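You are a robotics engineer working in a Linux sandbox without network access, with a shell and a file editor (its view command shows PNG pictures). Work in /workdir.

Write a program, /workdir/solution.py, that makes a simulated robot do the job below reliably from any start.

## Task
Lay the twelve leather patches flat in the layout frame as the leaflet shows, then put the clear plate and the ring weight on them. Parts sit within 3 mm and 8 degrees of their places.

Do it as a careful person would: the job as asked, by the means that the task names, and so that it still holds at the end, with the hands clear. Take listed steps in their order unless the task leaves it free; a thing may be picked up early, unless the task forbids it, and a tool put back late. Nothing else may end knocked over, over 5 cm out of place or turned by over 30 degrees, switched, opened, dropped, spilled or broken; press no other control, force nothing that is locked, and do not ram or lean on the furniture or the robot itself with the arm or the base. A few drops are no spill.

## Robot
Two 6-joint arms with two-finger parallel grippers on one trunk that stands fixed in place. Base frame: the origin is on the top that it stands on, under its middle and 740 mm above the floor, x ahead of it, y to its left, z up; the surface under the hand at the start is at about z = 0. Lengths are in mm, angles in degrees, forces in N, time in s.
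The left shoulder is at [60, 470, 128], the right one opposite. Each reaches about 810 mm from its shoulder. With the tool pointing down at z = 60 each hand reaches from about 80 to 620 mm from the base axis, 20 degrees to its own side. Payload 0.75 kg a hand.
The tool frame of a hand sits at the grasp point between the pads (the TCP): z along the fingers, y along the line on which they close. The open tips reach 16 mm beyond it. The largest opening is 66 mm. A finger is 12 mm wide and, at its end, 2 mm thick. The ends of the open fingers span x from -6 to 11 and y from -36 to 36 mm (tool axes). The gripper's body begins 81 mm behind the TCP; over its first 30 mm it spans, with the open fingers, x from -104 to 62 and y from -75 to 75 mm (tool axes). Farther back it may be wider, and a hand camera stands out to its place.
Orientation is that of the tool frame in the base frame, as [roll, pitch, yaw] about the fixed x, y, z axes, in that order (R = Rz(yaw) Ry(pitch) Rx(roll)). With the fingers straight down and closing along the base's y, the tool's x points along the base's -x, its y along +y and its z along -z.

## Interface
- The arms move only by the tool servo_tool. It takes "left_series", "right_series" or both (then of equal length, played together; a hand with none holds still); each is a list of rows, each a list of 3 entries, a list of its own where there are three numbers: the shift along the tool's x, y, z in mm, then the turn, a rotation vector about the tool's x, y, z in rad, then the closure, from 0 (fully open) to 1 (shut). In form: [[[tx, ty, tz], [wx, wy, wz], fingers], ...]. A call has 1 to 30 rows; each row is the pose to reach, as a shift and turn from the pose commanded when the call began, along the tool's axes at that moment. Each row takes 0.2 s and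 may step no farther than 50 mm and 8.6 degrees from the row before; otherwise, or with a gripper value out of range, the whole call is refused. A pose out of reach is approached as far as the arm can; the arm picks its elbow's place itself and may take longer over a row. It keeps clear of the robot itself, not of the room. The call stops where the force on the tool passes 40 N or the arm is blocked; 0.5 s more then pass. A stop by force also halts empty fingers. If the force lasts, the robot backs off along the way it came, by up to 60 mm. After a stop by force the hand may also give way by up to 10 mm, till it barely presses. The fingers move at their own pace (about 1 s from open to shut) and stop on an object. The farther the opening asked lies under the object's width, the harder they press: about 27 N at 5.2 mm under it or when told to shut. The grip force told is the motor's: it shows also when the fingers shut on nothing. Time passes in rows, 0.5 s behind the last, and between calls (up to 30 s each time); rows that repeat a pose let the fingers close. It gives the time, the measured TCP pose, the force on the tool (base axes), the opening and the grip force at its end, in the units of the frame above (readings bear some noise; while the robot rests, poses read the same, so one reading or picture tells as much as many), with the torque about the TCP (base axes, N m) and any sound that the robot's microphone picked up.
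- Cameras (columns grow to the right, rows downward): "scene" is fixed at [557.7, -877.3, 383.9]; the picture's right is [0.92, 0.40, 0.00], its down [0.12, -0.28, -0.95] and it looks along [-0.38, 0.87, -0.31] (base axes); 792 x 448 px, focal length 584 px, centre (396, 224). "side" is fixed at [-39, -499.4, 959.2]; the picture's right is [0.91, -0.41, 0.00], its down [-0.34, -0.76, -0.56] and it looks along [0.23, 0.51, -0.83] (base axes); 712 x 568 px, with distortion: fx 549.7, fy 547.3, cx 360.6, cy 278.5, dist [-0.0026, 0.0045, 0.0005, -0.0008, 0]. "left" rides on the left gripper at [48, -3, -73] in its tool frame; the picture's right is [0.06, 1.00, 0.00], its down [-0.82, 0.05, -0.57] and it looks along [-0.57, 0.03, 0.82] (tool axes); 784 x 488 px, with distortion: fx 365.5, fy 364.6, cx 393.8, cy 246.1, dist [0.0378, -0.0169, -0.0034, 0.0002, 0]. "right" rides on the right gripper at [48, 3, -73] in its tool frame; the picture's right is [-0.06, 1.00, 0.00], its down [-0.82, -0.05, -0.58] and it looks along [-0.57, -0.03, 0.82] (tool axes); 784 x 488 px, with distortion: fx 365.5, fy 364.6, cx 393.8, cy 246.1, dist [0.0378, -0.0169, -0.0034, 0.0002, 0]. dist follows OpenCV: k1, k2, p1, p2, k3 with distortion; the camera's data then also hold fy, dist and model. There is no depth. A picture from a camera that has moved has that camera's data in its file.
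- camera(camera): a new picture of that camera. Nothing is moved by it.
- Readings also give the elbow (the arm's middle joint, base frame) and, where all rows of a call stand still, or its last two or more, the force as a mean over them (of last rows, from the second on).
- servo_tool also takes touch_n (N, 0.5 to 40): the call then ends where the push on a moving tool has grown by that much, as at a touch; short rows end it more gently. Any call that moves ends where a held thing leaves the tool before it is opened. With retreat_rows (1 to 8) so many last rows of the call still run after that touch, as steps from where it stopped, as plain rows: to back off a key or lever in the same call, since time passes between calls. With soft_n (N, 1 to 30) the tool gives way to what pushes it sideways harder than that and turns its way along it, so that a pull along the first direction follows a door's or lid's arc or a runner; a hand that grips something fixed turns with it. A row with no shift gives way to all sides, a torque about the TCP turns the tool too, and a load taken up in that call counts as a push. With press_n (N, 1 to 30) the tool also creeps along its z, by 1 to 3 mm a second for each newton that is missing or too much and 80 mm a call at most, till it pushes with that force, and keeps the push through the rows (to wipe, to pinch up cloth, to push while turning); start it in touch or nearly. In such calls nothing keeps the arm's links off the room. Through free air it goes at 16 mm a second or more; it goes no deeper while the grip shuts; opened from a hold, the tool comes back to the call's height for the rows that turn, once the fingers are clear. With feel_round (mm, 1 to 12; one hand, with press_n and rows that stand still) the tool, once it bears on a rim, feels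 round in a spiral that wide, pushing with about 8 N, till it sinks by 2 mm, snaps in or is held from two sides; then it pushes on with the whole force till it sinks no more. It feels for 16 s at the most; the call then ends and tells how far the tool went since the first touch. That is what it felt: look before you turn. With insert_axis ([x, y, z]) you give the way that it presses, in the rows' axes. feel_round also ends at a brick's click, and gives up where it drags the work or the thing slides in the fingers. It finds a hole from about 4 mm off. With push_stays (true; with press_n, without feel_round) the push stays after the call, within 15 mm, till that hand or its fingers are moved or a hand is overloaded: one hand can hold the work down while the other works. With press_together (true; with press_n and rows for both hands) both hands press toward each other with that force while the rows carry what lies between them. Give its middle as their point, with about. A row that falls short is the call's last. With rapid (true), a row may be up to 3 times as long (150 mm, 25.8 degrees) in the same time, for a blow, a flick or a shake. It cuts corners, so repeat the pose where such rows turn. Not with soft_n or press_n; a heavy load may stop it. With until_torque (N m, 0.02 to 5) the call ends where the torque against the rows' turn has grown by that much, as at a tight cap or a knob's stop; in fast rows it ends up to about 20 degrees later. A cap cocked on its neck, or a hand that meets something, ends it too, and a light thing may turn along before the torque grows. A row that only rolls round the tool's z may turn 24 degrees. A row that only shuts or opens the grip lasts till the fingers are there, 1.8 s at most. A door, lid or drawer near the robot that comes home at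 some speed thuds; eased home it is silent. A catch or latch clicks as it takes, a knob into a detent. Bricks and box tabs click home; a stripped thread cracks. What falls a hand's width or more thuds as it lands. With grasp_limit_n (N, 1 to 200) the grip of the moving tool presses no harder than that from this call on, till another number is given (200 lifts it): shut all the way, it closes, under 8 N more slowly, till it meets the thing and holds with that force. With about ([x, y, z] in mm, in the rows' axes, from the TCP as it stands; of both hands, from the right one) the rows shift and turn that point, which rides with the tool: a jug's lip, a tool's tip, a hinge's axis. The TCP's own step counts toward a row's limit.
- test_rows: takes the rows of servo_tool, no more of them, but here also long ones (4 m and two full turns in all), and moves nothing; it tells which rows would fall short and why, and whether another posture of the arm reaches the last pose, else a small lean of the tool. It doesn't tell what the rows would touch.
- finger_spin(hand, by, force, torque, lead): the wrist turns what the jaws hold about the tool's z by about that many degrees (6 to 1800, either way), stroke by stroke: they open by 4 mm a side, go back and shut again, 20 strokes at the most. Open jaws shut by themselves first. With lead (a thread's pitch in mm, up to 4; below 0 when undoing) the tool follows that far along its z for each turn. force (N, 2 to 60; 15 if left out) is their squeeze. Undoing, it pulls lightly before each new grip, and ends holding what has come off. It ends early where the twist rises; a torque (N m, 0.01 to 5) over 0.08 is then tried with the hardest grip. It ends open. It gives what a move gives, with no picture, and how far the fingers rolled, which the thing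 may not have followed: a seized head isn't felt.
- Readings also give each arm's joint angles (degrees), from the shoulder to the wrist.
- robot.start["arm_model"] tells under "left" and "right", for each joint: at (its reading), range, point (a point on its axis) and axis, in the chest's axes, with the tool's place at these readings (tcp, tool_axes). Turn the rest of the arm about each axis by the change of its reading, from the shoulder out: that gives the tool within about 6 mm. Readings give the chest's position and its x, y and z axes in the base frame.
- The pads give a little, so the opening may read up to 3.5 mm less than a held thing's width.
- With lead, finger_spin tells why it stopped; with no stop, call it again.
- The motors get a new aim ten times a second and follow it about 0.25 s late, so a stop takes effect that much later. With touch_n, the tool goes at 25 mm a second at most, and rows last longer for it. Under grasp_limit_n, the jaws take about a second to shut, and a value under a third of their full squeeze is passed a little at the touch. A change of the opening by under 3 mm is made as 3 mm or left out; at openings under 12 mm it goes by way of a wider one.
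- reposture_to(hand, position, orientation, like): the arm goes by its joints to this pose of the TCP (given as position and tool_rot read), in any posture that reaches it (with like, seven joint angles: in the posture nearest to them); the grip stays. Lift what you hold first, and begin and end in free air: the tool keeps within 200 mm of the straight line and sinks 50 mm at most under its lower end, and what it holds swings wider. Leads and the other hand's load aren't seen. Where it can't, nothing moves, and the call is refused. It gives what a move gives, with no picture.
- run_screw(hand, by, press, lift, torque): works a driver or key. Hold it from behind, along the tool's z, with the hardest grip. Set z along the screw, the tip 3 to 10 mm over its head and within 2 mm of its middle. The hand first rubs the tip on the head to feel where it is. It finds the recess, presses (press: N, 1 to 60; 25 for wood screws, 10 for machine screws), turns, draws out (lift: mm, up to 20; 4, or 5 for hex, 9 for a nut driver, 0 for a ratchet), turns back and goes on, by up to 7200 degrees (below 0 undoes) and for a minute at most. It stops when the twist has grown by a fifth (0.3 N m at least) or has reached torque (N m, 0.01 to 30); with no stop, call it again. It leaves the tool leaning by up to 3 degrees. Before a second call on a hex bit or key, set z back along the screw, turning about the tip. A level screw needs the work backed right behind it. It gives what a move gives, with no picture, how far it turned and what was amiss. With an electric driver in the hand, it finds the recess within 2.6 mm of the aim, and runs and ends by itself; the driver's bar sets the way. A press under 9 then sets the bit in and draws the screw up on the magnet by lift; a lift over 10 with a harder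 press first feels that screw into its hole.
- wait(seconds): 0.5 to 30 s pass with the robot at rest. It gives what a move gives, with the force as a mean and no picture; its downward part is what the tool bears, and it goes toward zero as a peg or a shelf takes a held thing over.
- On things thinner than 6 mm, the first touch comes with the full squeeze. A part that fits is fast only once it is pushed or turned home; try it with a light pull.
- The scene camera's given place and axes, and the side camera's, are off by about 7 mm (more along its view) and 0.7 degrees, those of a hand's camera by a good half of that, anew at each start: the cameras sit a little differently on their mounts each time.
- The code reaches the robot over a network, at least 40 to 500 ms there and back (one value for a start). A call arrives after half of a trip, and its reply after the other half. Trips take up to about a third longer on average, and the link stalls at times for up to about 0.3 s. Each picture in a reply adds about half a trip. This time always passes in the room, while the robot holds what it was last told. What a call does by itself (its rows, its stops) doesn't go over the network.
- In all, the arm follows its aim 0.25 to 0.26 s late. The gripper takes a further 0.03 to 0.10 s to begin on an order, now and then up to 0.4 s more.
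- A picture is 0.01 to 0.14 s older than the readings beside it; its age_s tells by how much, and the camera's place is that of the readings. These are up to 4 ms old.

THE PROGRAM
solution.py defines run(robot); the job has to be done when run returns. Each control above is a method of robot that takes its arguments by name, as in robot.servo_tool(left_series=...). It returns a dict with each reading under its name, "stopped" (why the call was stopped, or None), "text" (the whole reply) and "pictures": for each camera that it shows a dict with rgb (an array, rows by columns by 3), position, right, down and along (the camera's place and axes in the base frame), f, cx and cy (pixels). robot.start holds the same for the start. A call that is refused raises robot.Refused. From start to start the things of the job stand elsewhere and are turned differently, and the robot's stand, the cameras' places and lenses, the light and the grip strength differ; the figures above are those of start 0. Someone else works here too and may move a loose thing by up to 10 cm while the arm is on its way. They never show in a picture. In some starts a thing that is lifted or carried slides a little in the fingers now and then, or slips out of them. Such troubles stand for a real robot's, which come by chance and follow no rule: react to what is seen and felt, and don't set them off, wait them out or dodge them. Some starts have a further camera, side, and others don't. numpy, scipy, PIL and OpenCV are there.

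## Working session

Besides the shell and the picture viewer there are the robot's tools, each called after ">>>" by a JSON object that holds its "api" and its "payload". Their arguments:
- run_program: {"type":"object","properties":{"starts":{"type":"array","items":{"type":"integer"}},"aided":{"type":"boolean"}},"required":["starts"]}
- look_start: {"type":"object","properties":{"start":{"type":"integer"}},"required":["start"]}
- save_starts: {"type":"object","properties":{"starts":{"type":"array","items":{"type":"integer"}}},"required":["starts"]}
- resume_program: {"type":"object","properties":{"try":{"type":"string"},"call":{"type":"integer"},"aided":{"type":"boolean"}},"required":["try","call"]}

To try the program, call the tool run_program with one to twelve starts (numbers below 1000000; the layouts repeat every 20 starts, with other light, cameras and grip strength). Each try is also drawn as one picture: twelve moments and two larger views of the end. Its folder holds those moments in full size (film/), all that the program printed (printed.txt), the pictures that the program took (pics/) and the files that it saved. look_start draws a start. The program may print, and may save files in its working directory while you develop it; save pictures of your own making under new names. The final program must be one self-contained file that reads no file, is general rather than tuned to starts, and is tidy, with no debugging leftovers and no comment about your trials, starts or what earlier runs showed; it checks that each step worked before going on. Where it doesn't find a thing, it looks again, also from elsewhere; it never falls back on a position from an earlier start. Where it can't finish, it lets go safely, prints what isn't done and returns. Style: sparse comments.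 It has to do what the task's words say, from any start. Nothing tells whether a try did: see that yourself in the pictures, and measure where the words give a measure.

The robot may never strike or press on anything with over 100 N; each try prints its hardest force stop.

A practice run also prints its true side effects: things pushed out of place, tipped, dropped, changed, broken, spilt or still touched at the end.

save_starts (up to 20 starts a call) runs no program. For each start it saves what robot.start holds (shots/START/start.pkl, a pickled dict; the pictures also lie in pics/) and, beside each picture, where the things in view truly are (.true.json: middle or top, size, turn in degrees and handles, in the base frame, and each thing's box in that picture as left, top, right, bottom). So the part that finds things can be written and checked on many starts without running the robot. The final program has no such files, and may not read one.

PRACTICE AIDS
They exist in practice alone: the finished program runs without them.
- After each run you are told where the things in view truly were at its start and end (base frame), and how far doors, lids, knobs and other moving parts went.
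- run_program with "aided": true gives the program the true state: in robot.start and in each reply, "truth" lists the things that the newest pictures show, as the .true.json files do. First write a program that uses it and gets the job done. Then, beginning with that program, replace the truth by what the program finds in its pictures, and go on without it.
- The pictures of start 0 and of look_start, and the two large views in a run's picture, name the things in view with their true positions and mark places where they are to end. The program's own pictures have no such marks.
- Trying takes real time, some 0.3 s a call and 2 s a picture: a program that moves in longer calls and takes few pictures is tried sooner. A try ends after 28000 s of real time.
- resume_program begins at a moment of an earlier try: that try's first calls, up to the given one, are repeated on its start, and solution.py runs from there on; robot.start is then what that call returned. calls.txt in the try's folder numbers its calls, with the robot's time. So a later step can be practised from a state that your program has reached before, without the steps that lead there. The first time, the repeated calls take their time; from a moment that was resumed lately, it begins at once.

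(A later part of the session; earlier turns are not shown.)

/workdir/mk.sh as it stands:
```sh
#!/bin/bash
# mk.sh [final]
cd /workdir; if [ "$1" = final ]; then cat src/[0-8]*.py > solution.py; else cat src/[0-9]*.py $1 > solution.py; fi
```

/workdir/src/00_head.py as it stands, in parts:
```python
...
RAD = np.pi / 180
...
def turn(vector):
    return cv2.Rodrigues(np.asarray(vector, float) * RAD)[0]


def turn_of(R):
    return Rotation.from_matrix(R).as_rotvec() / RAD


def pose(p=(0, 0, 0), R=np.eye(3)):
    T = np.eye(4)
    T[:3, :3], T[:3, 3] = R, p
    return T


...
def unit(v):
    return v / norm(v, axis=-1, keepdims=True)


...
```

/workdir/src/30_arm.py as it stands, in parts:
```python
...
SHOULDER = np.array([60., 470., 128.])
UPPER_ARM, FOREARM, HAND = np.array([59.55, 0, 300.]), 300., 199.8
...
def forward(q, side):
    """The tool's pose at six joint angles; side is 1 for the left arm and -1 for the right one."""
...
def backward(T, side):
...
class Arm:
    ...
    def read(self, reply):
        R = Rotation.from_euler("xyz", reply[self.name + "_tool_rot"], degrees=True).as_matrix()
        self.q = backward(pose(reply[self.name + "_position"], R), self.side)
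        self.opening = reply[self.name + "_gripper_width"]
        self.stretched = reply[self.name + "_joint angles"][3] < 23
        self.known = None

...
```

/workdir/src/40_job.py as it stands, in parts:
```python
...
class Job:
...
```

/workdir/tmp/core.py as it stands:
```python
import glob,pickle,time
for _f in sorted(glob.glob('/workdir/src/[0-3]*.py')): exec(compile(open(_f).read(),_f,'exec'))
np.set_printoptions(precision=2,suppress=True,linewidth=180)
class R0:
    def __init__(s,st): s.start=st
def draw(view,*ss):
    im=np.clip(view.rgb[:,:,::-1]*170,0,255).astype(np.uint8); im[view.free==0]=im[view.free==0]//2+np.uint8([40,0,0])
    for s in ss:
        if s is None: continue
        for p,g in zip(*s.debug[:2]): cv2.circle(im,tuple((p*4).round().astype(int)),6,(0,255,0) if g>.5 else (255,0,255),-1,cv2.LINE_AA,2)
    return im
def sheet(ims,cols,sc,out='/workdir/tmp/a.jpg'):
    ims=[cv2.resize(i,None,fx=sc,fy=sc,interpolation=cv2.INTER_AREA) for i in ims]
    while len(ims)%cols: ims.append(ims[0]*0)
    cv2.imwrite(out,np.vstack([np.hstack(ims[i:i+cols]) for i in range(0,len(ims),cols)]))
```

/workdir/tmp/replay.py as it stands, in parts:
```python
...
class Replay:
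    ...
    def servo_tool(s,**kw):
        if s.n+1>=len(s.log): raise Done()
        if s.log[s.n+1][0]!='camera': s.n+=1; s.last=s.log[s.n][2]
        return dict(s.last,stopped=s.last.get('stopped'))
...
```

>>> {"api": "run_program", "payload": {"starts": [4,0], "aided": true}}

```text
start 4: the program ran to its end; ended at 6 s after 2 calls; force stops 0; side effects: none; picture: runs/015_start4/film.png
truly, at the start (base frame, mm): layout frame middle [285.0, 71.0, 19.0], turned -91.0 degrees; leather patch middle [236.0, -257.0, 19.0], turned -83.0 degrees; leather patch middle [247.0, 263.0, 19.0], turned -102.0 degrees; leather patch middle [307.0, -259.0, 19.0], turned -86.0 degrees; leather patch middle [325.0, 351.0, 19.0], turned -96.0 degrees; leather patch middle [308.0, -171.0, 19.0], turned -77.0 degrees; leather patch middle [245.0, 437.0, 19.0], turned -99.0 degrees; leather patch middle [310.0, -343.0, 19.0], turned -87.0 degrees; leather patch middle [324.0, 267.0, 19.0], turned -79.0 degrees; leather patch middle [321.0, 438.0, 19.0], turned -104.0 degrees; leather patch middle [236.0, -172.0, 19.0], turned -84.0 degrees; leather patch middle [231.0, -343.0, 19.0], turned -95.0 degrees; leather patch middle [244.0, 353.0, 19.0], turned -80.0 degrees; pressing plate middle [447.0, 352.0, 51.0], turned -90.0 degrees; ring weight middle [478.0, -227.0, 25.0], turned -35.0 degrees; patch board middle [365.0, 352.0, 11.0], turned -90.0 degrees
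truly, at the end (base frame, mm): layout frame middle [285.0, 71.0, 19.0], turned -91.0 degrees; leather patch middle [236.0, -257.0, 19.0], turned -83.0 degrees; leather patch middle [247.0, 263.0, 19.0], turned -102.0 degrees; leather patch middle [307.0, -259.0, 19.0], turned -86.0 degrees; leather patch middle [325.0, 351.0, 19.0], turned -96.0 degrees; leather patch middle [308.0, -171.0, 19.0], turned -77.0 degrees; leather patch middle [245.0, 437.0, 19.0], turned -99.0 degrees; leather patch middle [310.0, -343.0, 19.0], turned -87.0 degrees; leather patch middle [324.0, 267.0, 19.0], turned -79.0 degrees; leather patch middle [321.0, 438.0, 19.0], turned -104.0 degrees; leather patch middle [236.0, -172.0, 19.0], turned -84.0 degrees; leather patch middle [231.0, -343.0, 19.0], turned -95.0 degrees; leather patch middle [244.0, 353.0, 19.0], turned -80.0 degrees; pressing plate middle [447.0, 352.0, 51.0], turned -90.0 degrees; ring weight middle [478.0, -227.0, 25.0], turned -35.0 degrees; patch board middle [351.0, -259.0, 9.0], turned -91.0 degrees
      [call 1] reposture_to None
      [call 2] stopped in row 17 (right hand): the arm was blocked; the commanded pose is now the measured one
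Traceback (most recent call last):
  File "solution.py", line 1005, in run
    try: _run(L)
         ~~~~^^^
  File "solution.py", line 1020, in _run
    a=job.arms[0]; a.move(hand_pose([280,-300,150]))
                   ~~~~~~^^^^^^^^^^^^^^^^^^^^^^^^^^^
  File "solution.py", line 729, in move
    self.follow(path)
    ~~~~~~~~~~~^^^^^^
  File "solution.py", line 698, in follow
    self.send(aims[i:i + 30])
    ~~~~~~~~~^^^^^^^^^^^^^^^^
  File "solution.py", line 1015, in send
    return _send(self,aims,**k)
  File "solution.py", line 685, in send
    raise Trouble("%s arm: %s" % (self.name, reply["stopped"]))
<run_path>.Trouble: right arm: stopped in row 17 (right hand): the arm was blocked; the commanded pose is now the measured one

start 0: the program ran to its end; ended at 903 s after 471 calls; force stops 0; side effects: none; picture: runs/015_start0/film.png
truly, at the start (base frame, mm): layout frame middle [256.0, -7.0, 19.0], turned -89.0 degrees; leather patch middle [201.0, -316.0, 19.0], turned -79.0 degrees; leather patch middle [195.0, 213.0, 19.0], turned -104.0 degrees; leather patch middle [272.0, -314.0, 19.0], turned -82.0 degrees; leather patch middle [276.0, 299.0, 19.0], turned -98.0 degrees; leather patch middle [268.0, -226.0, 19.0], turned -73.0 degrees; leather patch middle [198.0, 387.0, 19.0], turned -101.0 degrees; leather patch middle [281.0, -398.0, 19.0], turned -83.0 degrees; leather patch middle [273.0, 215.0, 19.0], turned -81.0 degrees; leather patch middle [273.0, 386.0, 19.0], turned -106.0 degrees; leather patch middle [196.0, -231.0, 19.0], turned -80.0 degrees; leather patch middle [202.0, -402.0, 19.0], turned -91.0 degrees; leather patch middle [195.0, 303.0, 19.0], turned -82.0 degrees; pressing plate middle [397.0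, 296.0, 51.0], turned -92.0 degrees; ring weight middle [424.0, 11.0, 16.0], turned 12.0 degrees; patch board middle [316.0, -312.0, 9.0], turned -87.0 degrees
truly, at the end (base frame, mm): layout frame middle [256.0, -7.0, 19.0], turned -89.0 degrees; leather patch middle [201.0, -316.0, 19.0], turned -79.0 degrees; leather patch middle [195.0, 213.0, 19.0], turned -104.0 degrees; leather patch middle [272.0, -314.0, 19.0], turned -82.0 degrees; leather patch middle [276.0, 299.0, 19.0], turned -98.0 degrees; leather patch middle [268.0, -226.0, 19.0], turned -73.0 degrees; leather patch middle [198.0, 387.0, 19.0], turned -101.0 degrees; leather patch middle [281.0, -398.0, 19.0], turned -83.0 degrees; leather patch middle [273.0, 215.0, 19.0], turned -81.0 degrees; leather patch middle [273.0, 386.0, 19.0], turned -106.0 degrees; leather patch middle [196.0, -231.0, 19.0], turned -80.0 degrees; leather patch middle [202.0, -402.0, 19.0], turned -91.0 degrees; leather patch middle [195.0, 303.0, 19.0], turned -82.0 degrees; pressing plate middle [397.0, 296.0, 51.0], turned -92.0 degrees; ring weight middle [424.0, 11.0, 16.0], turned 12.0 degrees; patch board middle [316.0, -312.0, 9.0], turned -87.0 degrees
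(5, 0) [2, 3, 30, 1, 4, 15, 5, 7, 6, 5, 6, 2, 6, 6] 7.0 rms [0.8  1.01 1.55 0.31 0.29 0.15] max [2.65 3.2  6.08 0.97 0.83 0.39] first [1.03 0.82 1.37 0.22 0.18 0.09] grip [0.34 0.54 0.28]
(1, 4) [6, 8, 14, 13, 5, 16, 4, 7, 4, 10, 18, 1, 4, 10] 8.6 rms [0.93 1.29 1.98 0.3  0.31 0.15] max [ 3.61  7.66 10.15  1.51  1.11  0.43] first [2.13 1.54 1.36 0.16 0.12 0.32] grip [0.37 0.43 0.29]
(5, 4) [9, 7, 4, 4, 4, 15, 14, 3, 13, 1, 2, 3, 1, 4] 6.0 rms [0.86 0.95 1.47 0.24 0.28 0.19] max [2.94 3.35 4.69 0.83 0.92 0.59] first [1.25 1.04 1.35 0.28 0.19 0.28] grip [0.37 0.24 0.48]
```

```bash
cd /workdir && cat > tmp/t7.py <<'E'
exec(open('/workdir/tmp/core.py').read()); exec(open('/workdir/tmp/replay.py').read())
for k in ('013_start4','014_start4','015_start4'):
    R=Replay(k)
    for i in range(0,3):
        r=R.log[i][2]; print(k,i,r['t'],r['right_joint angles'],r['right_position'],r['right_tool_rot'],r['right_contact_force'])
    print(R.log[1][1])
    A=pose(R.log[1][1]['position'],Rotation.from_euler('xyz',R.log[1][1]['orientation'],degrees=True).as_matrix())
    for row in R.log[2][1]['right_series'][:3]: print('   ',np.array(row[0]),np.array(row[1])/RAD, backward(A@pose(row[0],turn(np.array(row[1])/RAD)),-1))
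E
python3 tmp/t7.py
```

```text
013_start4 0 0.0 [64.1, 49.4, 0.0, 11.2, 0.0, 119.9, 64.0] [290.1, 3.5, 224.8] [-179.5, -0.2, -180.0] [0.5, -0.2, 0.0]
013_start4 1 1.9 [64.1, 35.9, 0.0, 41.7, 0.0, 105.8, 64.1] [280.9, -15.5, 200.7] [-176.9, -1.5, 179.9] [3.9, 9.3, 2.6]
013_start4 2 3.5 [59.2, 39.5, 0.0, 41.4, 13.1, 105.2, 61.9] [284.1, -8.7, 175.8] [179.0, -14.1, -179.8] [-0.9, -2.2, 0.5]
{'hand': 'right', 'position': [279.1629291707334, -19.00632764135659, 224.7870458511829], 'orientation': [-179.50000000000003, -0.19999999999997484, -180.0], 'like': [64.09765023102605, 33.04364569238844, 0.0, 41.970754988591366, -0.03997388715152634, 105.52273216798426, 64.0862602599836]}
    [-3.27  4.69 15.14] [-0.17  2.99 -0.11] [ 62.92  35.09  41.45   2.78 105.19  63.52]
    [-4.15  6.67 22.3 ] [-0.78  5.65 -0.18] [ 61.92  36.06  41.29   5.48 105.11  63.07]
    [-5.03  8.64 29.46] [-1.39  8.31 -0.23] [ 60.93  37.1   41.08   8.15 105.07  62.63]
014_start4 0 0.0 [64.1, 49.4, 0.0, 11.2, 0.0, 119.9, 64.0] [290.1, 3.5, 224.8] [-179.5, -0.2, -180.0] [0.5, -0.2, 0.0]
014_start4 1 1.4 [64.1, 36.0, 0.0, 41.7, 0.1, 105.8, 64.1] [280.9, -15.1, 200.7] [-177.0, -1.5, 179.9] [4.0, 9.4, 2.6]
014_start4 2 4.6 [37.7, -13.4, 0.0, 115.9, 0.0, 77.6, 37.4] [282.3, -298.1, 169.1] [180.0, -0.1, -179.8] [3.6, 2.4, 1.4]
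{'hand': 'right', 'position': [279.1629291707334, -19.00632764135659, 224.7870458511829], 'orientation': [-179.50000000000003, -0.19999999999997484, -180.0], 'like': [64.09765023102605, 33.04364569238844, 0.0, 41.970754988591366, -0.03997388715152634, 105.52273216798426, 64.0862602599836]}
    [ -2.15 -21.02   6.33] [-0.06 -0.09 -0.84] [ 62.81  27.01  53.36  -0.1  100.07  61.95]
    [ -2.4  -42.65  10.71] [-0.19 -0.22 -1.69] [61.58 21.85 62.42 -0.16 96.   59.88]
    [ -2.66 -64.29  15.01] [-0.31 -0.35 -2.43] [60.25 17.35 70.06 -0.21 92.68 57.81]
015_start4 0 0.0 [64.1, 49.4, 0.0, 11.2, 0.0, 119.9, 64.0] [290.1, 3.5, 224.8] [-179.5, -0.2, -180.0] [0.5, -0.2, 0.0]
015_start4 1 1.5 [64.1, 53.8, 0.0, 1.9, 0.0, 126.6, 64.0] [286.2, -4.9, 226.7] [-177.9, -0.9, -179.9] [2.1, 5.4, 4.1]
015_start4 2 6.0 [46.1, 55.1, 0.0, 1.9, -0.4, 126.6, 43.7] [420.9, -96.6, 215.2] [-177.2, -2.3, -178.0] [-2.4, -3.2, -2.0]
{'hand': 'right', 'position': [279.1629291707334, -19.00632764135659, 224.7870458511829], 'orientation': [-179.50000000000003, -0.19999999999997484, -180.0], 'like': [64.09765023102605, 33.04364569238844, 0.0, 41.970754988591366, -0.03997388715152634, 105.52273216798426, 64.0862602599836]}
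    [ -6.35  -7.49 -20.  ] [-0.92 -0.61 -0.83] [ 63.12  32.5   38.92  -0.17 108.02  62.23]
    [ -6.37 -24.56 -15.03] [-0.95 -0.7  -1.5 ] [ 62.22  26.92  49.33  -0.23 103.11  60.66]
    [ -6.34 -41.63 -10.11] [-0.97 -0.78 -2.13] [61.26 22.46 57.45 -0.26 99.39 59.09]
```

```bash
cd /workdir && cat > tmp/e7.py <<'E'

def _run(robot):
    job = Job(robot); a=job.arms[0]
    def show(t,r): print(t,r['t'],r['right_joint angles'],r['right_position'],r['stopped'], r['text'][-300:].replace('\n',' ') if 0 else '')
    def rep(q):
        q=np.array(q,float); goal=forward(q,-1)
        r=robot.reposture_to(hand='right',position=goal[:3,3].tolist(),orientation=Rotation.from_matrix(goal[:3,:3]).as_euler('xyz',degrees=True).tolist(),like=np.insert(q,2,0).tolist()); show('rep %s'%q,r); return r
    show('start',robot.start)
    for k in range(7):
        r=rep([64,15,70,0,95,64])
        if k==0: print(r['text'])
        r=robot.servo_tool(right_series=[[[0,0,-5],[0,0,0],0]]); show('  servo',r)
        try: r=rep([64,45,20,0,115,64])
        except robot.Refused as e: print(e)
        r=robot.servo_tool(right_series=[[[-5,12,0],[0,0,0],0]]); show('  out',r)
        if k%2: r=robot.servo_tool(right_series=[[[15,-30,0],[0,0,0],0]]); show('  in',r)
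E
./mk.sh tmp/e7.py
```

```text
(no output)
```

>>> {"api": "resume_program", "payload": {"try": "015_start4", "call": 1}}

```text
start 4: the program ran to its end; ended at 1 s after 0 calls; force stops 0; side effects: none; picture: runs/016_start4/film.png
truly, at the start (base frame, mm): layout frame middle [285.0, 71.0, 19.0], turned -91.0 degrees; leather patch middle [236.0, -257.0, 19.0], turned -83.0 degrees; leather patch middle [247.0, 263.0, 19.0], turned -102.0 degrees; leather patch middle [307.0, -259.0, 19.0], turned -86.0 degrees; leather patch middle [325.0, 351.0, 19.0], turned -96.0 degrees; leather patch middle [308.0, -171.0, 19.0], turned -77.0 degrees; leather patch middle [245.0, 437.0, 19.0], turned -99.0 degrees; leather patch middle [310.0, -343.0, 19.0], turned -87.0 degrees; leather patch middle [324.0, 267.0, 19.0], turned -79.0 degrees; leather patch middle [321.0, 438.0, 19.0], turned -104.0 degrees; leather patch middle [236.0, -172.0, 19.0], turned -84.0 degrees; leather patch middle [231.0, -343.0, 19.0], turned -95.0 degrees; leather patch middle [244.0, 353.0, 19.0], turned -80.0 degrees; pressing plate middle [447.0, 352.0, 51.0], turned -90.0 degrees; ring weight middle [478.0, -227.0, 25.0], turned -35.0 degrees; patch board middle [365.0, 352.0, 11.0], turned -90.0 degrees
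truly, at the end (base frame, mm): layout frame middle [285.0, 71.0, 19.0], turned -91.0 degrees; leather patch middle [236.0, -257.0, 19.0], turned -83.0 degrees; leather patch middle [247.0, 263.0, 19.0], turned -102.0 degrees; leather patch middle [307.0, -259.0, 19.0], turned -86.0 degrees; leather patch middle [325.0, 351.0, 19.0], turned -96.0 degrees; leather patch middle [308.0, -171.0, 19.0], turned -77.0 degrees; leather patch middle [245.0, 437.0, 19.0], turned -99.0 degrees; leather patch middle [310.0, -343.0, 19.0], turned -87.0 degrees; leather patch middle [324.0, 267.0, 19.0], turned -79.0 degrees; leather patch middle [321.0, 438.0, 19.0], turned -104.0 degrees; leather patch middle [236.0, -172.0, 19.0], turned -84.0 degrees; leather patch middle [231.0, -343.0, 19.0], turned -95.0 degrees; leather patch middle [244.0, 353.0, 19.0], turned -80.0 degrees; pressing plate middle [447.0, 352.0, 51.0], turned -90.0 degrees; ring weight middle [478.0, -227.0, 25.0], turned -35.0 degrees; patch board middle [365.0, 352.0, 11.0], turned -90.0 degrees
Traceback (most recent call last):
  File "solution.py", line 1005, in run
    try: _run(L)
         ~~~~^^^
  File "solution.py", line 1010, in _run
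    job = Job(robot); a=job.arms[0]
  File "solution.py", line 806, in __init__
    self.arms = [Arm(robot, name, self.estimate) for name in ("right", "left")]
                 ~~~^^^^^^^^^^^^^^^^^^^^^^^^^^^^
  File "solution.py", line 617, in __init__
    picture = robot.start["pictures"][name]
              ~~~~~~~~~~~~~~~~~~~~~~~^^^^^^
KeyError: 'right'
```

```bash
cd /workdir && sed -i 's/    job = Job(robot); a=job.arms\[0\]//' tmp/e7.py && ./mk.sh tmp/e7.py
```

```text
(no output)
```

>>> {"api": "resume_program", "payload": {"try": "015_start4", "call": 1}}

```text
start 4: the program ran to its end; ended at 38 s after 31 calls; force stops 0; side effects: none; picture: runs/017_start4/film.png
truly, at the start (base frame, mm): layout frame middle [285.0, 71.0, 19.0], turned -91.0 degrees; leather patch middle [236.0, -257.0, 19.0], turned -83.0 degrees; leather patch middle [247.0, 263.0, 19.0], turned -102.0 degrees; leather patch middle [307.0, -259.0, 19.0], turned -86.0 degrees; leather patch middle [325.0, 351.0, 19.0], turned -96.0 degrees; leather patch middle [308.0, -171.0, 19.0], turned -77.0 degrees; leather patch middle [245.0, 437.0, 19.0], turned -99.0 degrees; leather patch middle [310.0, -343.0, 19.0], turned -87.0 degrees; leather patch middle [324.0, 267.0, 19.0], turned -79.0 degrees; leather patch middle [321.0, 438.0, 19.0], turned -104.0 degrees; leather patch middle [236.0, -172.0, 19.0], turned -84.0 degrees; leather patch middle [231.0, -343.0, 19.0], turned -95.0 degrees; leather patch middle [244.0, 353.0, 19.0], turned -80.0 degrees; pressing plate middle [447.0, 352.0, 51.0], turned -90.0 degrees; ring weight middle [478.0, -227.0, 25.0], turned -35.0 degrees; patch board middle [365.0, 352.0, 11.0], turned -90.0 degrees
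truly, at the end (base frame, mm): layout frame middle [285.0, 71.0, 19.0], turned -91.0 degrees; leather patch middle [236.0, -257.0, 19.0], turned -83.0 degrees; leather patch middle [247.0, 263.0, 19.0], turned -102.0 degrees; leather patch middle [307.0, -259.0, 19.0], turned -86.0 degrees; leather patch middle [325.0, 351.0, 19.0], turned -96.0 degrees; leather patch middle [308.0, -171.0, 19.0], turned -77.0 degrees; leather patch middle [245.0, 437.0, 19.0], turned -99.0 degrees; leather patch middle [310.0, -343.0, 19.0], turned -87.0 degrees; leather patch middle [324.0, 267.0, 19.0], turned -79.0 degrees; leather patch middle [321.0, 438.0, 19.0], turned -104.0 degrees; leather patch middle [236.0, -172.0, 19.0], turned -84.0 degrees; leather patch middle [231.0, -343.0, 19.0], turned -95.0 degrees; leather patch middle [244.0, 353.0, 19.0], turned -80.0 degrees; pressing plate middle [447.0, 352.0, 51.0], turned -90.0 degrees; ring weight middle [478.0, -227.0, 25.0], turned -35.0 degrees; patch board middle [365.0, 352.0, 11.0], turned -90.0 degrees
manded pose is now the measured one
  servo 19.9 [64.0, 53.3, 0.0, 1.8, 0.1, 126.6, 63.9] [285.7, -5.9, 231.9] stopped in row 1 (right hand): the arm was blocked; the commanded pose is now the measured one 
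      [call 16] reposture_to None
rep [ 64.  45.  20.   0. 115.  64.] 21.0 [64.0, 53.5, 0.0, 4.1, 0.1, 123.2, 63.9] [290.7, 4.0, 219.2] None 
  out 21.8 [64.0, 53.8, 0.0, 7.1, 0.1, 121.5, 64.0] [292.3, 7.5, 203.9] None 
  in 22.8 [64.0, 54.5, 0.0, 1.9, 0.1, 126.3, 63.9] [287.2, -3.2, 220.3] None 
      [call 19] reposture_to None
rep [64. 15. 70.  0. 95. 64.] 24.1 [64.0, 54.5, 0.0, 1.9, 0.1, 126.6, 63.9] [286.9, -4.2, 220.6] None 
      [call 20] stopped in row 1 (right hand): the arm was blocked; the commanded pose is now the measured one
  servo 25.3 [64.0, 54.5, 0.0, 1.8, 0.3, 126.6, 63.9] [286.3, -3.8, 221.2] stopped in row 1 (right hand): the arm was blocked; the commanded pose is now the measured one 
      [call 21] reposture_to None
rep [ 64.  45.  20.   0. 115.  64.] 26.5 [64.0, 53.5, 0.0, 4.6, 0.2, 123.0, 63.9] [290.7, 4.5, 217.1] None 
  out 27.2 [64.0, 53.6, 0.0, 8.8, 0.2, 120.7, 63.9] [293.1, 8.1, 197.7] None 
      [call 23] reposture_to None
rep [64. 15. 70.  0. 95. 64.] 29.2 [64.0, 53.0, 0.0, 1.9, 0.1, 126.6, 63.9] [285.6, -6.3, 233.7] None 
      [call 24] stopped in row 1 (right hand): the arm was blocked; the commanded pose is now the measured one
  servo 30.5 [64.0, 53.0, 0.0, 1.8, 0.1, 126.6, 63.9] [285.6, -6.4, 233.9] stopped in row 1 (right hand): the arm was blocked; the commanded pose is now the measured one 
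      [call 25] reposture_to None
rep [ 64.  45.  20.   0. 115.  64.] 31.6 [64.0, 53.7, 0.0, 3.8, 0.1, 123.4, 63.9] [290.7, 3.5, 219.5] None 
  out 32.4 [64.0, 53.3, 0.0, 9.5, 0.1, 120.3, 63.9] [293.0, 8.4, 197.5] None 
  in 33.3 [64.0, 54.6, 0.0, 1.9, 0.1, 126.6, 63.9] [286.9, -4.0, 220.1] None 
      [call 28] reposture_to None
rep [64. 15. 70.  0. 95. 64.] 34.5 [64.1, 54.5, 0.0, 1.9, 0.1, 126.6, 63.9] [286.2, -3.8, 220.0] None 
      [call 29] stopped in row 1 (right hand): the arm was blocked; the commanded pose is now the measured one
  servo 35.8 [64.1, 54.5, 0.0, 1.8, 0.4, 126.6, 63.9] [285.4, -3.3, 220.3] stopped in row 1 (right hand): the arm was blocked; the commanded pose is now the measured one 
      [call 30] reposture_to None
rep [ 64.  45.  20.   0. 115.  64.] 36.9 [64.1, 53.9, 0.0, 3.8, 0.1, 123.4, 64.0] [290.3, 4.3, 217.5] None 
  out 37.7 [64.1, 54.7, 0.0, 5.9, 0.0, 122.1, 63.9] [292.2, 7.3, 200.9] None
```

```bash
cd /workdir && head -50 runs/017_start4/printed.txt | cut -c1-250
```

```text
start 1.5 [64.1, 53.8, 0.0, 1.9, 0.0, 126.6, 64.0] [286.2, -4.9, 226.7] None 
      [call 1] reposture_to None
rep [64. 15. 70.  0. 95. 64.] 2.8 [64.1, 53.8, 0.0, 1.9, -0.1, 126.6, 63.9] [286.4, -5.0, 226.9] None 
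t: 2.8
left_position: [323.9, 348.0, 327.7]
left_tool_rot: [179.9, -0.5, 180.0]
left_contact_force: [-0.4, 0.2, -0.7]
left_ft_torque: [-0.02, -0.07, 0.04]
left_gripper_width: 65.9
left_gripper_force: 0.0
left_joint angles: [24.8, -9.8, 0.0, 81.7, 0.1, 108.7, 24.7]
left_elbow: [67.2, 467.0, 434.0]
right_position: [286.4, -5.0, 226.9]
right_tool_rot: [-177.9, -0.8, -180.0]
right_contact_force: [2.6, 4.4, 3.3]
right_ft_torque: [0.13, -0.01, 0.02]
right_gripper_width: 65.9
right_gripper_force: 0.0
right_joint angles: [64.1, 53.8, 0.0, 1.9, -0.1, 126.6, 63.9]
right_elbow: [181.0, -220.8, 257.0]
chest position: [-0.0, -0.2, 128.1]
chest axes: [[1.0, 0.0, 0.0], [0.0, 1.0, 0.0], [0.0, 0.0, 1.0]]
      [call 2] stopped in row 1 (right hand): the arm was blocked; the commanded pose is now the measured one
  servo 4.0 [64.1, 53.8, 0.0, 1.8, 0.1, 126.6, 64.0] [285.7, -4.8, 227.1] stopped in row 1 (right hand): the arm was blocked; the commanded pose is now the measured one 
      [call 3] reposture_to None
rep [ 64.  45.  20.   0. 115.  64.] 5.2 [64.1, 54.0, 0.0, 3.2, 0.0, 123.6, 63.9] [290.6, 4.0, 219.0] None 
  out 5.9 [64.1, 54.1, 0.0, 7.9, 0.0, 121.1, 64.0] [292.8, 8.6, 197.1] None 
      [call 5] reposture_to None
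rep [64. 15. 70.  0. 95. 64.] 7.9 [64.1, 53.2, 0.0, 1.9, 0.0, 126.6, 63.9] [285.6, -6.1, 232.3] None 
      [call 6] stopped in row 1 (right hand): the arm was blocked; the commanded pose is now the measured one
  servo 9.2 [64.1, 53.2, 0.0, 1.8, 0.0, 126.6, 63.9] [285.6, -6.1, 232.5] stopped in row 1 (right hand): the arm was blocked; the commanded pose is now the measured one 
      [call 7] reposture_to None
rep [ 64.  45.  20.   0. 115.  64.] 10.3 [64.1, 53.8, 0.0, 3.4, 0.0, 123.6, 63.9] [290.5, 3.6, 219.5] None 
  out 11.1 [64.0, 54.0, 0.0, 5.7, 0.0, 122.3, 64.0] [292.0, 6.5, 207.6] None 
  in 12.2 [64.1, 54.5, 0.0, 1.9, 0.0, 126.5, 63.9] [287.1, -3.9, 220.6] None 
      [call 10] reposture_to None
rep [64. 15. 70.  0. 95. 64.] 13.4 [64.1, 54.4, 0.0, 1.9, 0.0, 126.6, 63.9] [286.8, -4.3, 220.9] None 
      [call 11] stopped in row 1 (right hand): the arm was blocked; the commanded pose is now the measured one
  servo 14.7 [64.1, 54.4, 0.0, 1.8, 0.2, 126.6, 63.9] [286.4, -4.0, 221.4] stopped in row 1 (right hand): the arm was blocked; the commanded pose is now the measured one 
      [call 12] reposture_to None
rep [ 64.  45.  20.   0. 115.  64.] 15.8 [64.0, 53.8, 0.0, 3.6, 0.1, 123.6, 63.9] [290.3, 3.6, 218.9] None 
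  out 16.6 [64.0, 53.7, 0.0, 8.7, 0.1, 120.8, 64.0] [292.7, 8.2, 196.9] None 
      [call 14] reposture_to None
rep [64. 15. 70.  0. 95. 64.] 18.6 [64.1, 53.3, 0.0, 1.9, 0.1, 126.6, 63.9] [285.6, -5.8, 231.7] None 
      [call 15] stopped in row 1 (right hand): the arm was blocked; the commanded pose is now the measured one
  servo 19.9 [64.0, 53.3, 0.0, 1.8, 0.1, 126.6, 63.9] [285.7, -5.9, 231.9] stopped in row 1 (right hand): the arm was blocked; the commanded pose is now the measured one 
      [call 16] reposture_to None
rep [ 64.  45.  20.   0. 115.  64.] 21.0 [64.0, 53.5, 0.0, 4.1, 0.1, 123.2, 63.9] [290.7, 4.0, 219.2] None 
  out 21.8 [64.0, 53.8, 0.0, 7.1, 0.1, 121.5, 64.0] [292.3, 7.5, 203.9] None 
  in 22.8 [64.0, 54.5, 0.0, 1.9, 0.1, 126.3, 63.9] [287.2, -3.2, 220.3] None 
```

```bash
cd /workdir && cat > tmp/e7.py <<'E'

def _run(robot):
    def P(r): return pose(r['right_position'],Rotation.from_euler('xyz',r['right_tool_rot'],degrees=True).as_matrix())
    S={'A':forward([64.0977,33.0436,41.9708,-0.04,105.5227,64.0863],-1)}
    def at(line,bend,out=0):
        q=np.array([64,line-bend/2,11.23+bend,0,0,64]); q[4]=180-q[1]-q[2]
        T=forward(q,-1); w=T[:3,3]-T[:3,2]*HAND-SHOULDER*[1,-1,1]
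        return pose(unit(w)*out)@T
    def go(tag,Ts):
        rows=[inv(S['A'])@T for T in Ts]
        r=robot.servo_tool(right_series=[[T[:3,3].tolist(),(turn_of(T[:3,:3])*RAD).tolist(),0] for T in rows])
        S['A']=P(r) if r['stopped'] else Ts[-1]
        if tag: print(tag,r['right_joint angles'][1:6],r['right_position'],(r['stopped'] or '')[:30])
        return r
    for k in range(12):
        go('',[at(49,12),at(49,5),at(49,0,2),at(49,0,2)])
        step,out=((2,1),(3.5,1),(2,6),(1,0))[k%4]
        if k:
            go('',[at(52,0,1),at(55,0,1)])
            go(' up',[at(52,0,0),at(49,5),at(48,9),at(48,9)])
        go('DOWN %s %s'%(step,out),[at(49,0,out)]*3+[at(49+step*i,0,out) for i in (1,2)]+[at(49+step*2+min(step,2)*i,b) for i,b in ((1,5),(2,12),(2.5,20),(2.5,26))])
        go('',[at(55,20),at(52,15)])
E
./mk.sh tmp/e7.py
```

```text
(no output)
```

>>> {"api": "resume_program", "payload": {"try": "015_start4", "call": 1}}

```text
start 4: the program ran to its end; ended at 10 s after 8 calls; force stops 0; side effects: none; picture: runs/018_start4/film.png
truly, at the start (base frame, mm): layout frame middle [285.0, 71.0, 19.0], turned -91.0 degrees; leather patch middle [236.0, -257.0, 19.0], turned -83.0 degrees; leather patch middle [247.0, 263.0, 19.0], turned -102.0 degrees; leather patch middle [307.0, -259.0, 19.0], turned -86.0 degrees; leather patch middle [325.0, 351.0, 19.0], turned -96.0 degrees; leather patch middle [308.0, -171.0, 19.0], turned -77.0 degrees; leather patch middle [245.0, 437.0, 19.0], turned -99.0 degrees; leather patch middle [310.0, -343.0, 19.0], turned -87.0 degrees; leather patch middle [324.0, 267.0, 19.0], turned -79.0 degrees; leather patch middle [321.0, 438.0, 19.0], turned -104.0 degrees; leather patch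 middle [236.0, -172.0, 19.0], turned -84.0 degrees; leather patch middle [231.0, -343.0, 19.0], turned -95.0 degrees; leather patch middle [244.0, 353.0, 19.0], turned -80.0 degrees; pressing plate middle [447.0, 352.0, 51.0], turned -90.0 degrees; ring weight middle [478.0, -227.0, 25.0], turned -35.0 degrees; patch board middle [365.0, 352.0, 11.0], turned -90.0 degrees
truly, at the end (base frame, mm): layout frame middle [285.0, 71.0, 19.0], turned -91.0 degrees; leather patch middle [236.0, -257.0, 19.0], turned -83.0 degrees; leather patch middle [247.0, 263.0, 19.0], turned -102.0 degrees; leather patch middle [307.0, -259.0, 19.0], turned -86.0 degrees; leather patch middle [325.0, 351.0, 19.0], turned -96.0 degrees; leather patch middle [308.0, -171.0, 19.0], turned -77.0 degrees; leather patch middle [245.0, 437.0, 19.0], turned -99.0 degrees; leather patch middle [310.0, -343.0, 19.0], turned -87.0 degrees; leather patch middle [324.0, 267.0, 19.0], turned -79.0 degrees; leather patch middle [321.0, 438.0, 19.0], turned -104.0 degrees; leather patch middle [236.0, -172.0, 19.0], turned -84.0 degrees; leather patch middle [231.0, -343.0, 19.0], turned -95.0 degrees; leather patch middle [244.0, 353.0, 19.0], turned -80.0 degrees; pressing plate middle [447.0, 352.0, 51.0], turned -90.0 degrees; ring weight middle [478.0, -227.0, 25.0], turned -35.0 degrees; patch board middle [351.0, -259.0, 9.0], turned -91.0 degrees
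DOWN 2 1 [53.0, 0.0, 9.6, 0.0, 119.9] [293.3, 9.2, 199.7] 
 up [40.3, 0.0, 29.5, 0.1, 112.7] [285.5, -9.9, 222.5] 
DOWN 3.5 1 [47.3, 0.0, 41.9, 0.1, 94.0] [302.8, 23.0, 92.1] 
Traceback (most recent call last):
  File "solution.py", line 1005, in run
    try: _run(L)
         ~~~~^^^
  File "solution.py", line 1029, in _run
    go('',[at(55,20),at(52,15)])
    ~~^^^^^^^^^^^^^^^^^^^^^^^^^^
  File "solution.py", line 1018, in go
    r=robot.servo_tool(right_series=[[T[:3,3].tolist(),(turn_of(T[:3,:3])*RAD).tolist(),0] for T in rows])
  File "solution.py", line 992, in f
    d = getattr(s.r, name)(**kw); s.n += 1; s.log.append((name, kw, s.strip(d)))
Refused: row 1 steps farther than a row can; nothing moved
```

```bash
cd /workdir && cat > tmp/e7.py <<'E'

def _run(robot):
    S={}
    def at(line,bend,out=0):
        q=np.array([64,line-bend/2,11.23+bend,0,0,64]); q[4]=180-q[1]-q[2]
        T=forward(q,-1); w=T[:3,3]-T[:3,2]*HAND-SHOULDER*[1,-1,1]
        return pose(unit(w)*out)@T
    def show(tag,r):
        print(tag,r['right_joint angles'][1:6],r['right_position'],(r['stopped'] or '')[:60]); return r['right_joint angles'][3]
    def sync(T):
        r=robot.r.reposture_to(hand='right',position=T[:3,3].tolist(),orientation=Rotation.from_matrix(T[:3,:3]).as_euler('xyz',degrees=True).tolist()); S['A']=T
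        return show('     sync',r)
    def go(tag,Ts):
        rows=[inv(S['A'])@T for T in Ts]
        r=robot.servo_tool(right_series=[[T[:3,3].tolist(),(turn_of(T[:3,:3])*RAD).tolist(),0] for T in rows])
        S['A']=Ts[-1]
        return show(tag,r)
    for k in range(12):
        if sync(at(49,6))>11.2:
            go('     up',[at(52,3),at(55,0),at(55,0),at(51,0),at(47,0),at(47,5),at(47,8)])
            if sync(at(49,6))>11.2: continue
        step,out=((2,0),(4,0),(3,1.5))[k%3]
        go('DOWN %s %s'%(step,out),[at(49,0,out)]*3+[at(49+step*i,0,out) for i in (1,2)]+[at(49+step*2+i,b) for i,b in ((2,4),(3,8))])
E
./mk.sh tmp/e7.py
```

```text
(no output)
```

>>> {"api": "resume_program", "payload": {"try": "015_start4", "call": 1}}

```text
start 4: the program ran to its end; ended at 43 s after 34 calls; force stops 0; side effects: none; picture: runs/019_start4/film.png
truly, at the start (base frame, mm): layout frame middle [285.0, 71.0, 19.0], turned -91.0 degrees; leather patch middle [236.0, -257.0, 19.0], turned -83.0 degrees; leather patch middle [247.0, 263.0, 19.0], turned -102.0 degrees; leather patch middle [307.0, -259.0, 19.0], turned -86.0 degrees; leather patch middle [325.0, 351.0, 19.0], turned -96.0 degrees; leather patch middle [308.0, -171.0, 19.0], turned -77.0 degrees; leather patch middle [245.0, 437.0, 19.0], turned -99.0 degrees; leather patch middle [310.0, -343.0, 19.0], turned -87.0 degrees; leather patch middle [324.0, 267.0, 19.0], turned -79.0 degrees; leather patch middle [321.0, 438.0, 19.0], turned -104.0 degrees; leather patch middle [236.0, -172.0, 19.0], turned -84.0 degrees; leather patch middle [231.0, -343.0, 19.0], turned -95.0 degrees; leather patch middle [244.0, 353.0, 19.0], turned -80.0 degrees; pressing plate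 middle [447.0, 352.0, 51.0], turned -90.0 degrees; ring weight middle [478.0, -227.0, 25.0], turned -35.0 degrees; patch board middle [365.0, 352.0, 11.0], turned -90.0 degrees
truly, at the end (base frame, mm): layout frame middle [285.0, 71.0, 19.0], turned -91.0 degrees; leather patch middle [236.0, -257.0, 19.0], turned -83.0 degrees; leather patch middle [247.0, 263.0, 19.0], turned -102.0 degrees; leather patch middle [307.0, -259.0, 19.0], turned -86.0 degrees; leather patch middle [325.0, 351.0, 19.0], turned -96.0 degrees; leather patch middle [308.0, -171.0, 19.0], turned -77.0 degrees; leather patch middle [245.0, 437.0, 19.0], turned -99.0 degrees; leather patch middle [310.0, -343.0, 19.0], turned -87.0 degrees; leather patch middle [324.0, 267.0, 19.0], turned -79.0 degrees; leather patch middle [321.0, 438.0, 19.0], turned -104.0 degrees; leather patch middle [236.0, -172.0, 19.0], turned -84.0 degrees; leather patch middle [231.0, -343.0, 19.0], turned -95.0 degrees; leather patch middle [244.0, 353.0, 19.0], turned -80.0 degrees; pressing plate middle [447.0, 352.0, 51.0], turned -90.0 degrees; ring weight middle [478.0, -227.0, 25.0], turned -35.0 degrees; patch board middle [365.0, 352.0, 11.0], turned -90.0 degrees
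     sync [54.2, 0.0, 5.0, 0.0, 123.2] [290.8, 4.7, 209.3] 
DOWN 2 0 [61.2, 0.0, 2.4, 0.0, 117.8] [303.6, 29.3, 154.1] 
     sync [54.9, 0.0, 5.2, 0.0, 122.9] [291.6, 5.9, 202.3] 
DOWN 4 0 [57.0, 0.0, 9.9, 0.1, 113.7] [304.9, 31.2, 159.7] 
     sync [51.5, 0.0, 11.8, 0.0, 119.3] [292.4, 7.4, 203.1] 
     up [45.5, 0.0, 20.0, 0.1, 117.5] [287.2, -4.4, 220.9] 
     sync [46.1, 0.0, 18.3, 0.1, 117.0] [289.6, 0.3, 223.1] 
     sync [46.2, 0.0, 18.2, 0.1, 116.6] [290.3, 1.9, 222.7] 
     up [46.2, 0.0, 18.5, 0.1, 118.4] [286.1, -3.6, 221.8] 
     sync [46.0, 0.0, 18.7, 0.1, 116.8] [288.4, 0.8, 222.4] 
     sync [46.0, 0.0, 18.6, 0.1, 116.7] [288.5, 1.0, 222.4] 
     up [50.1, 0.0, 14.0, 0.1, 119.2] [290.2, 3.8, 206.2] 
     sync [48.7, 0.0, 17.7, 0.1, 116.8] [291.1, 5.3, 202.3] 
     sync [48.5, 0.0, 18.0, 0.1, 116.6] [291.1, 5.2, 202.5] 
     up [46.4, 0.0, 18.3, 0.1, 118.3] [288.0, -3.7, 220.3] 
     sync [46.3, 0.0, 18.6, 0.1, 116.4] [290.8, 2.1, 219.6] 
     sync [46.3, 0.0, 18.6, 0.1, 116.2] [290.9, 2.4, 219.2] 
     up [45.8, 0.0, 19.1, 0.1, 118.2] [286.9, -4.7, 222.3] 
     sync [45.7, 0.0, 19.0, 0.1, 116.3] [290.0, 0.8, 223.3] 
     sync [46.3, 0.0, 17.9, 0.1, 116.6] [290.5, 2.1, 222.7] 
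     up [45.9, 0.0, 19.4, 0.1, 117.9] [286.6, -3.6, 220.6] 
     sync [46.2, 0.0, 18.2, 0.1, 116.9] [289.1, 0.9, 223.1] 
     sync [46.3, 0.0, 18.0, 0.1, 116.9] [289.3, 1.2, 222.9] 
     up [45.6, 0.0, 19.9, 0.1, 117.6] [286.7, -3.8, 220.7] 
     sync [46.2, 0.0, 18.1, 0.1, 116.7] [289.8, 1.7, 222.7] 
     sync [46.4, 0.0, 17.9, 0.1, 116.7] [290.0, 2.1, 222.6] 
     up [46.3, 0.0, 18.5, 0.1, 118.0] [287.5, -2.6, 221.2] 
     sync [46.2, 0.0, 18.9, 0.1, 116.7] [289.4, 0.7, 220.0] 
     sync [46.2, 0.0, 18.6, 0.1, 116.6] [289.7, 1.2, 221.0] 
     up [46.4, 0.0, 17.9, 0.1, 118.7] [287.3, -4.4, 222.0] 
     sync [46.4, 0.0, 17.7, 0.1, 117.2] [289.9, 0.6, 223.0] 
     sync [46.5, 0.0, 17.7, 0.1, 117.2] [290.1, 0.9, 222.6] 
     up [45.1, 0.0, 20.8, 0.1, 117.2] [287.0, -4.8, 220.8] 
     sync [45.6, 0.0, 19.2, 0.1, 116.4] [289.4, 0.1, 223.1]
```

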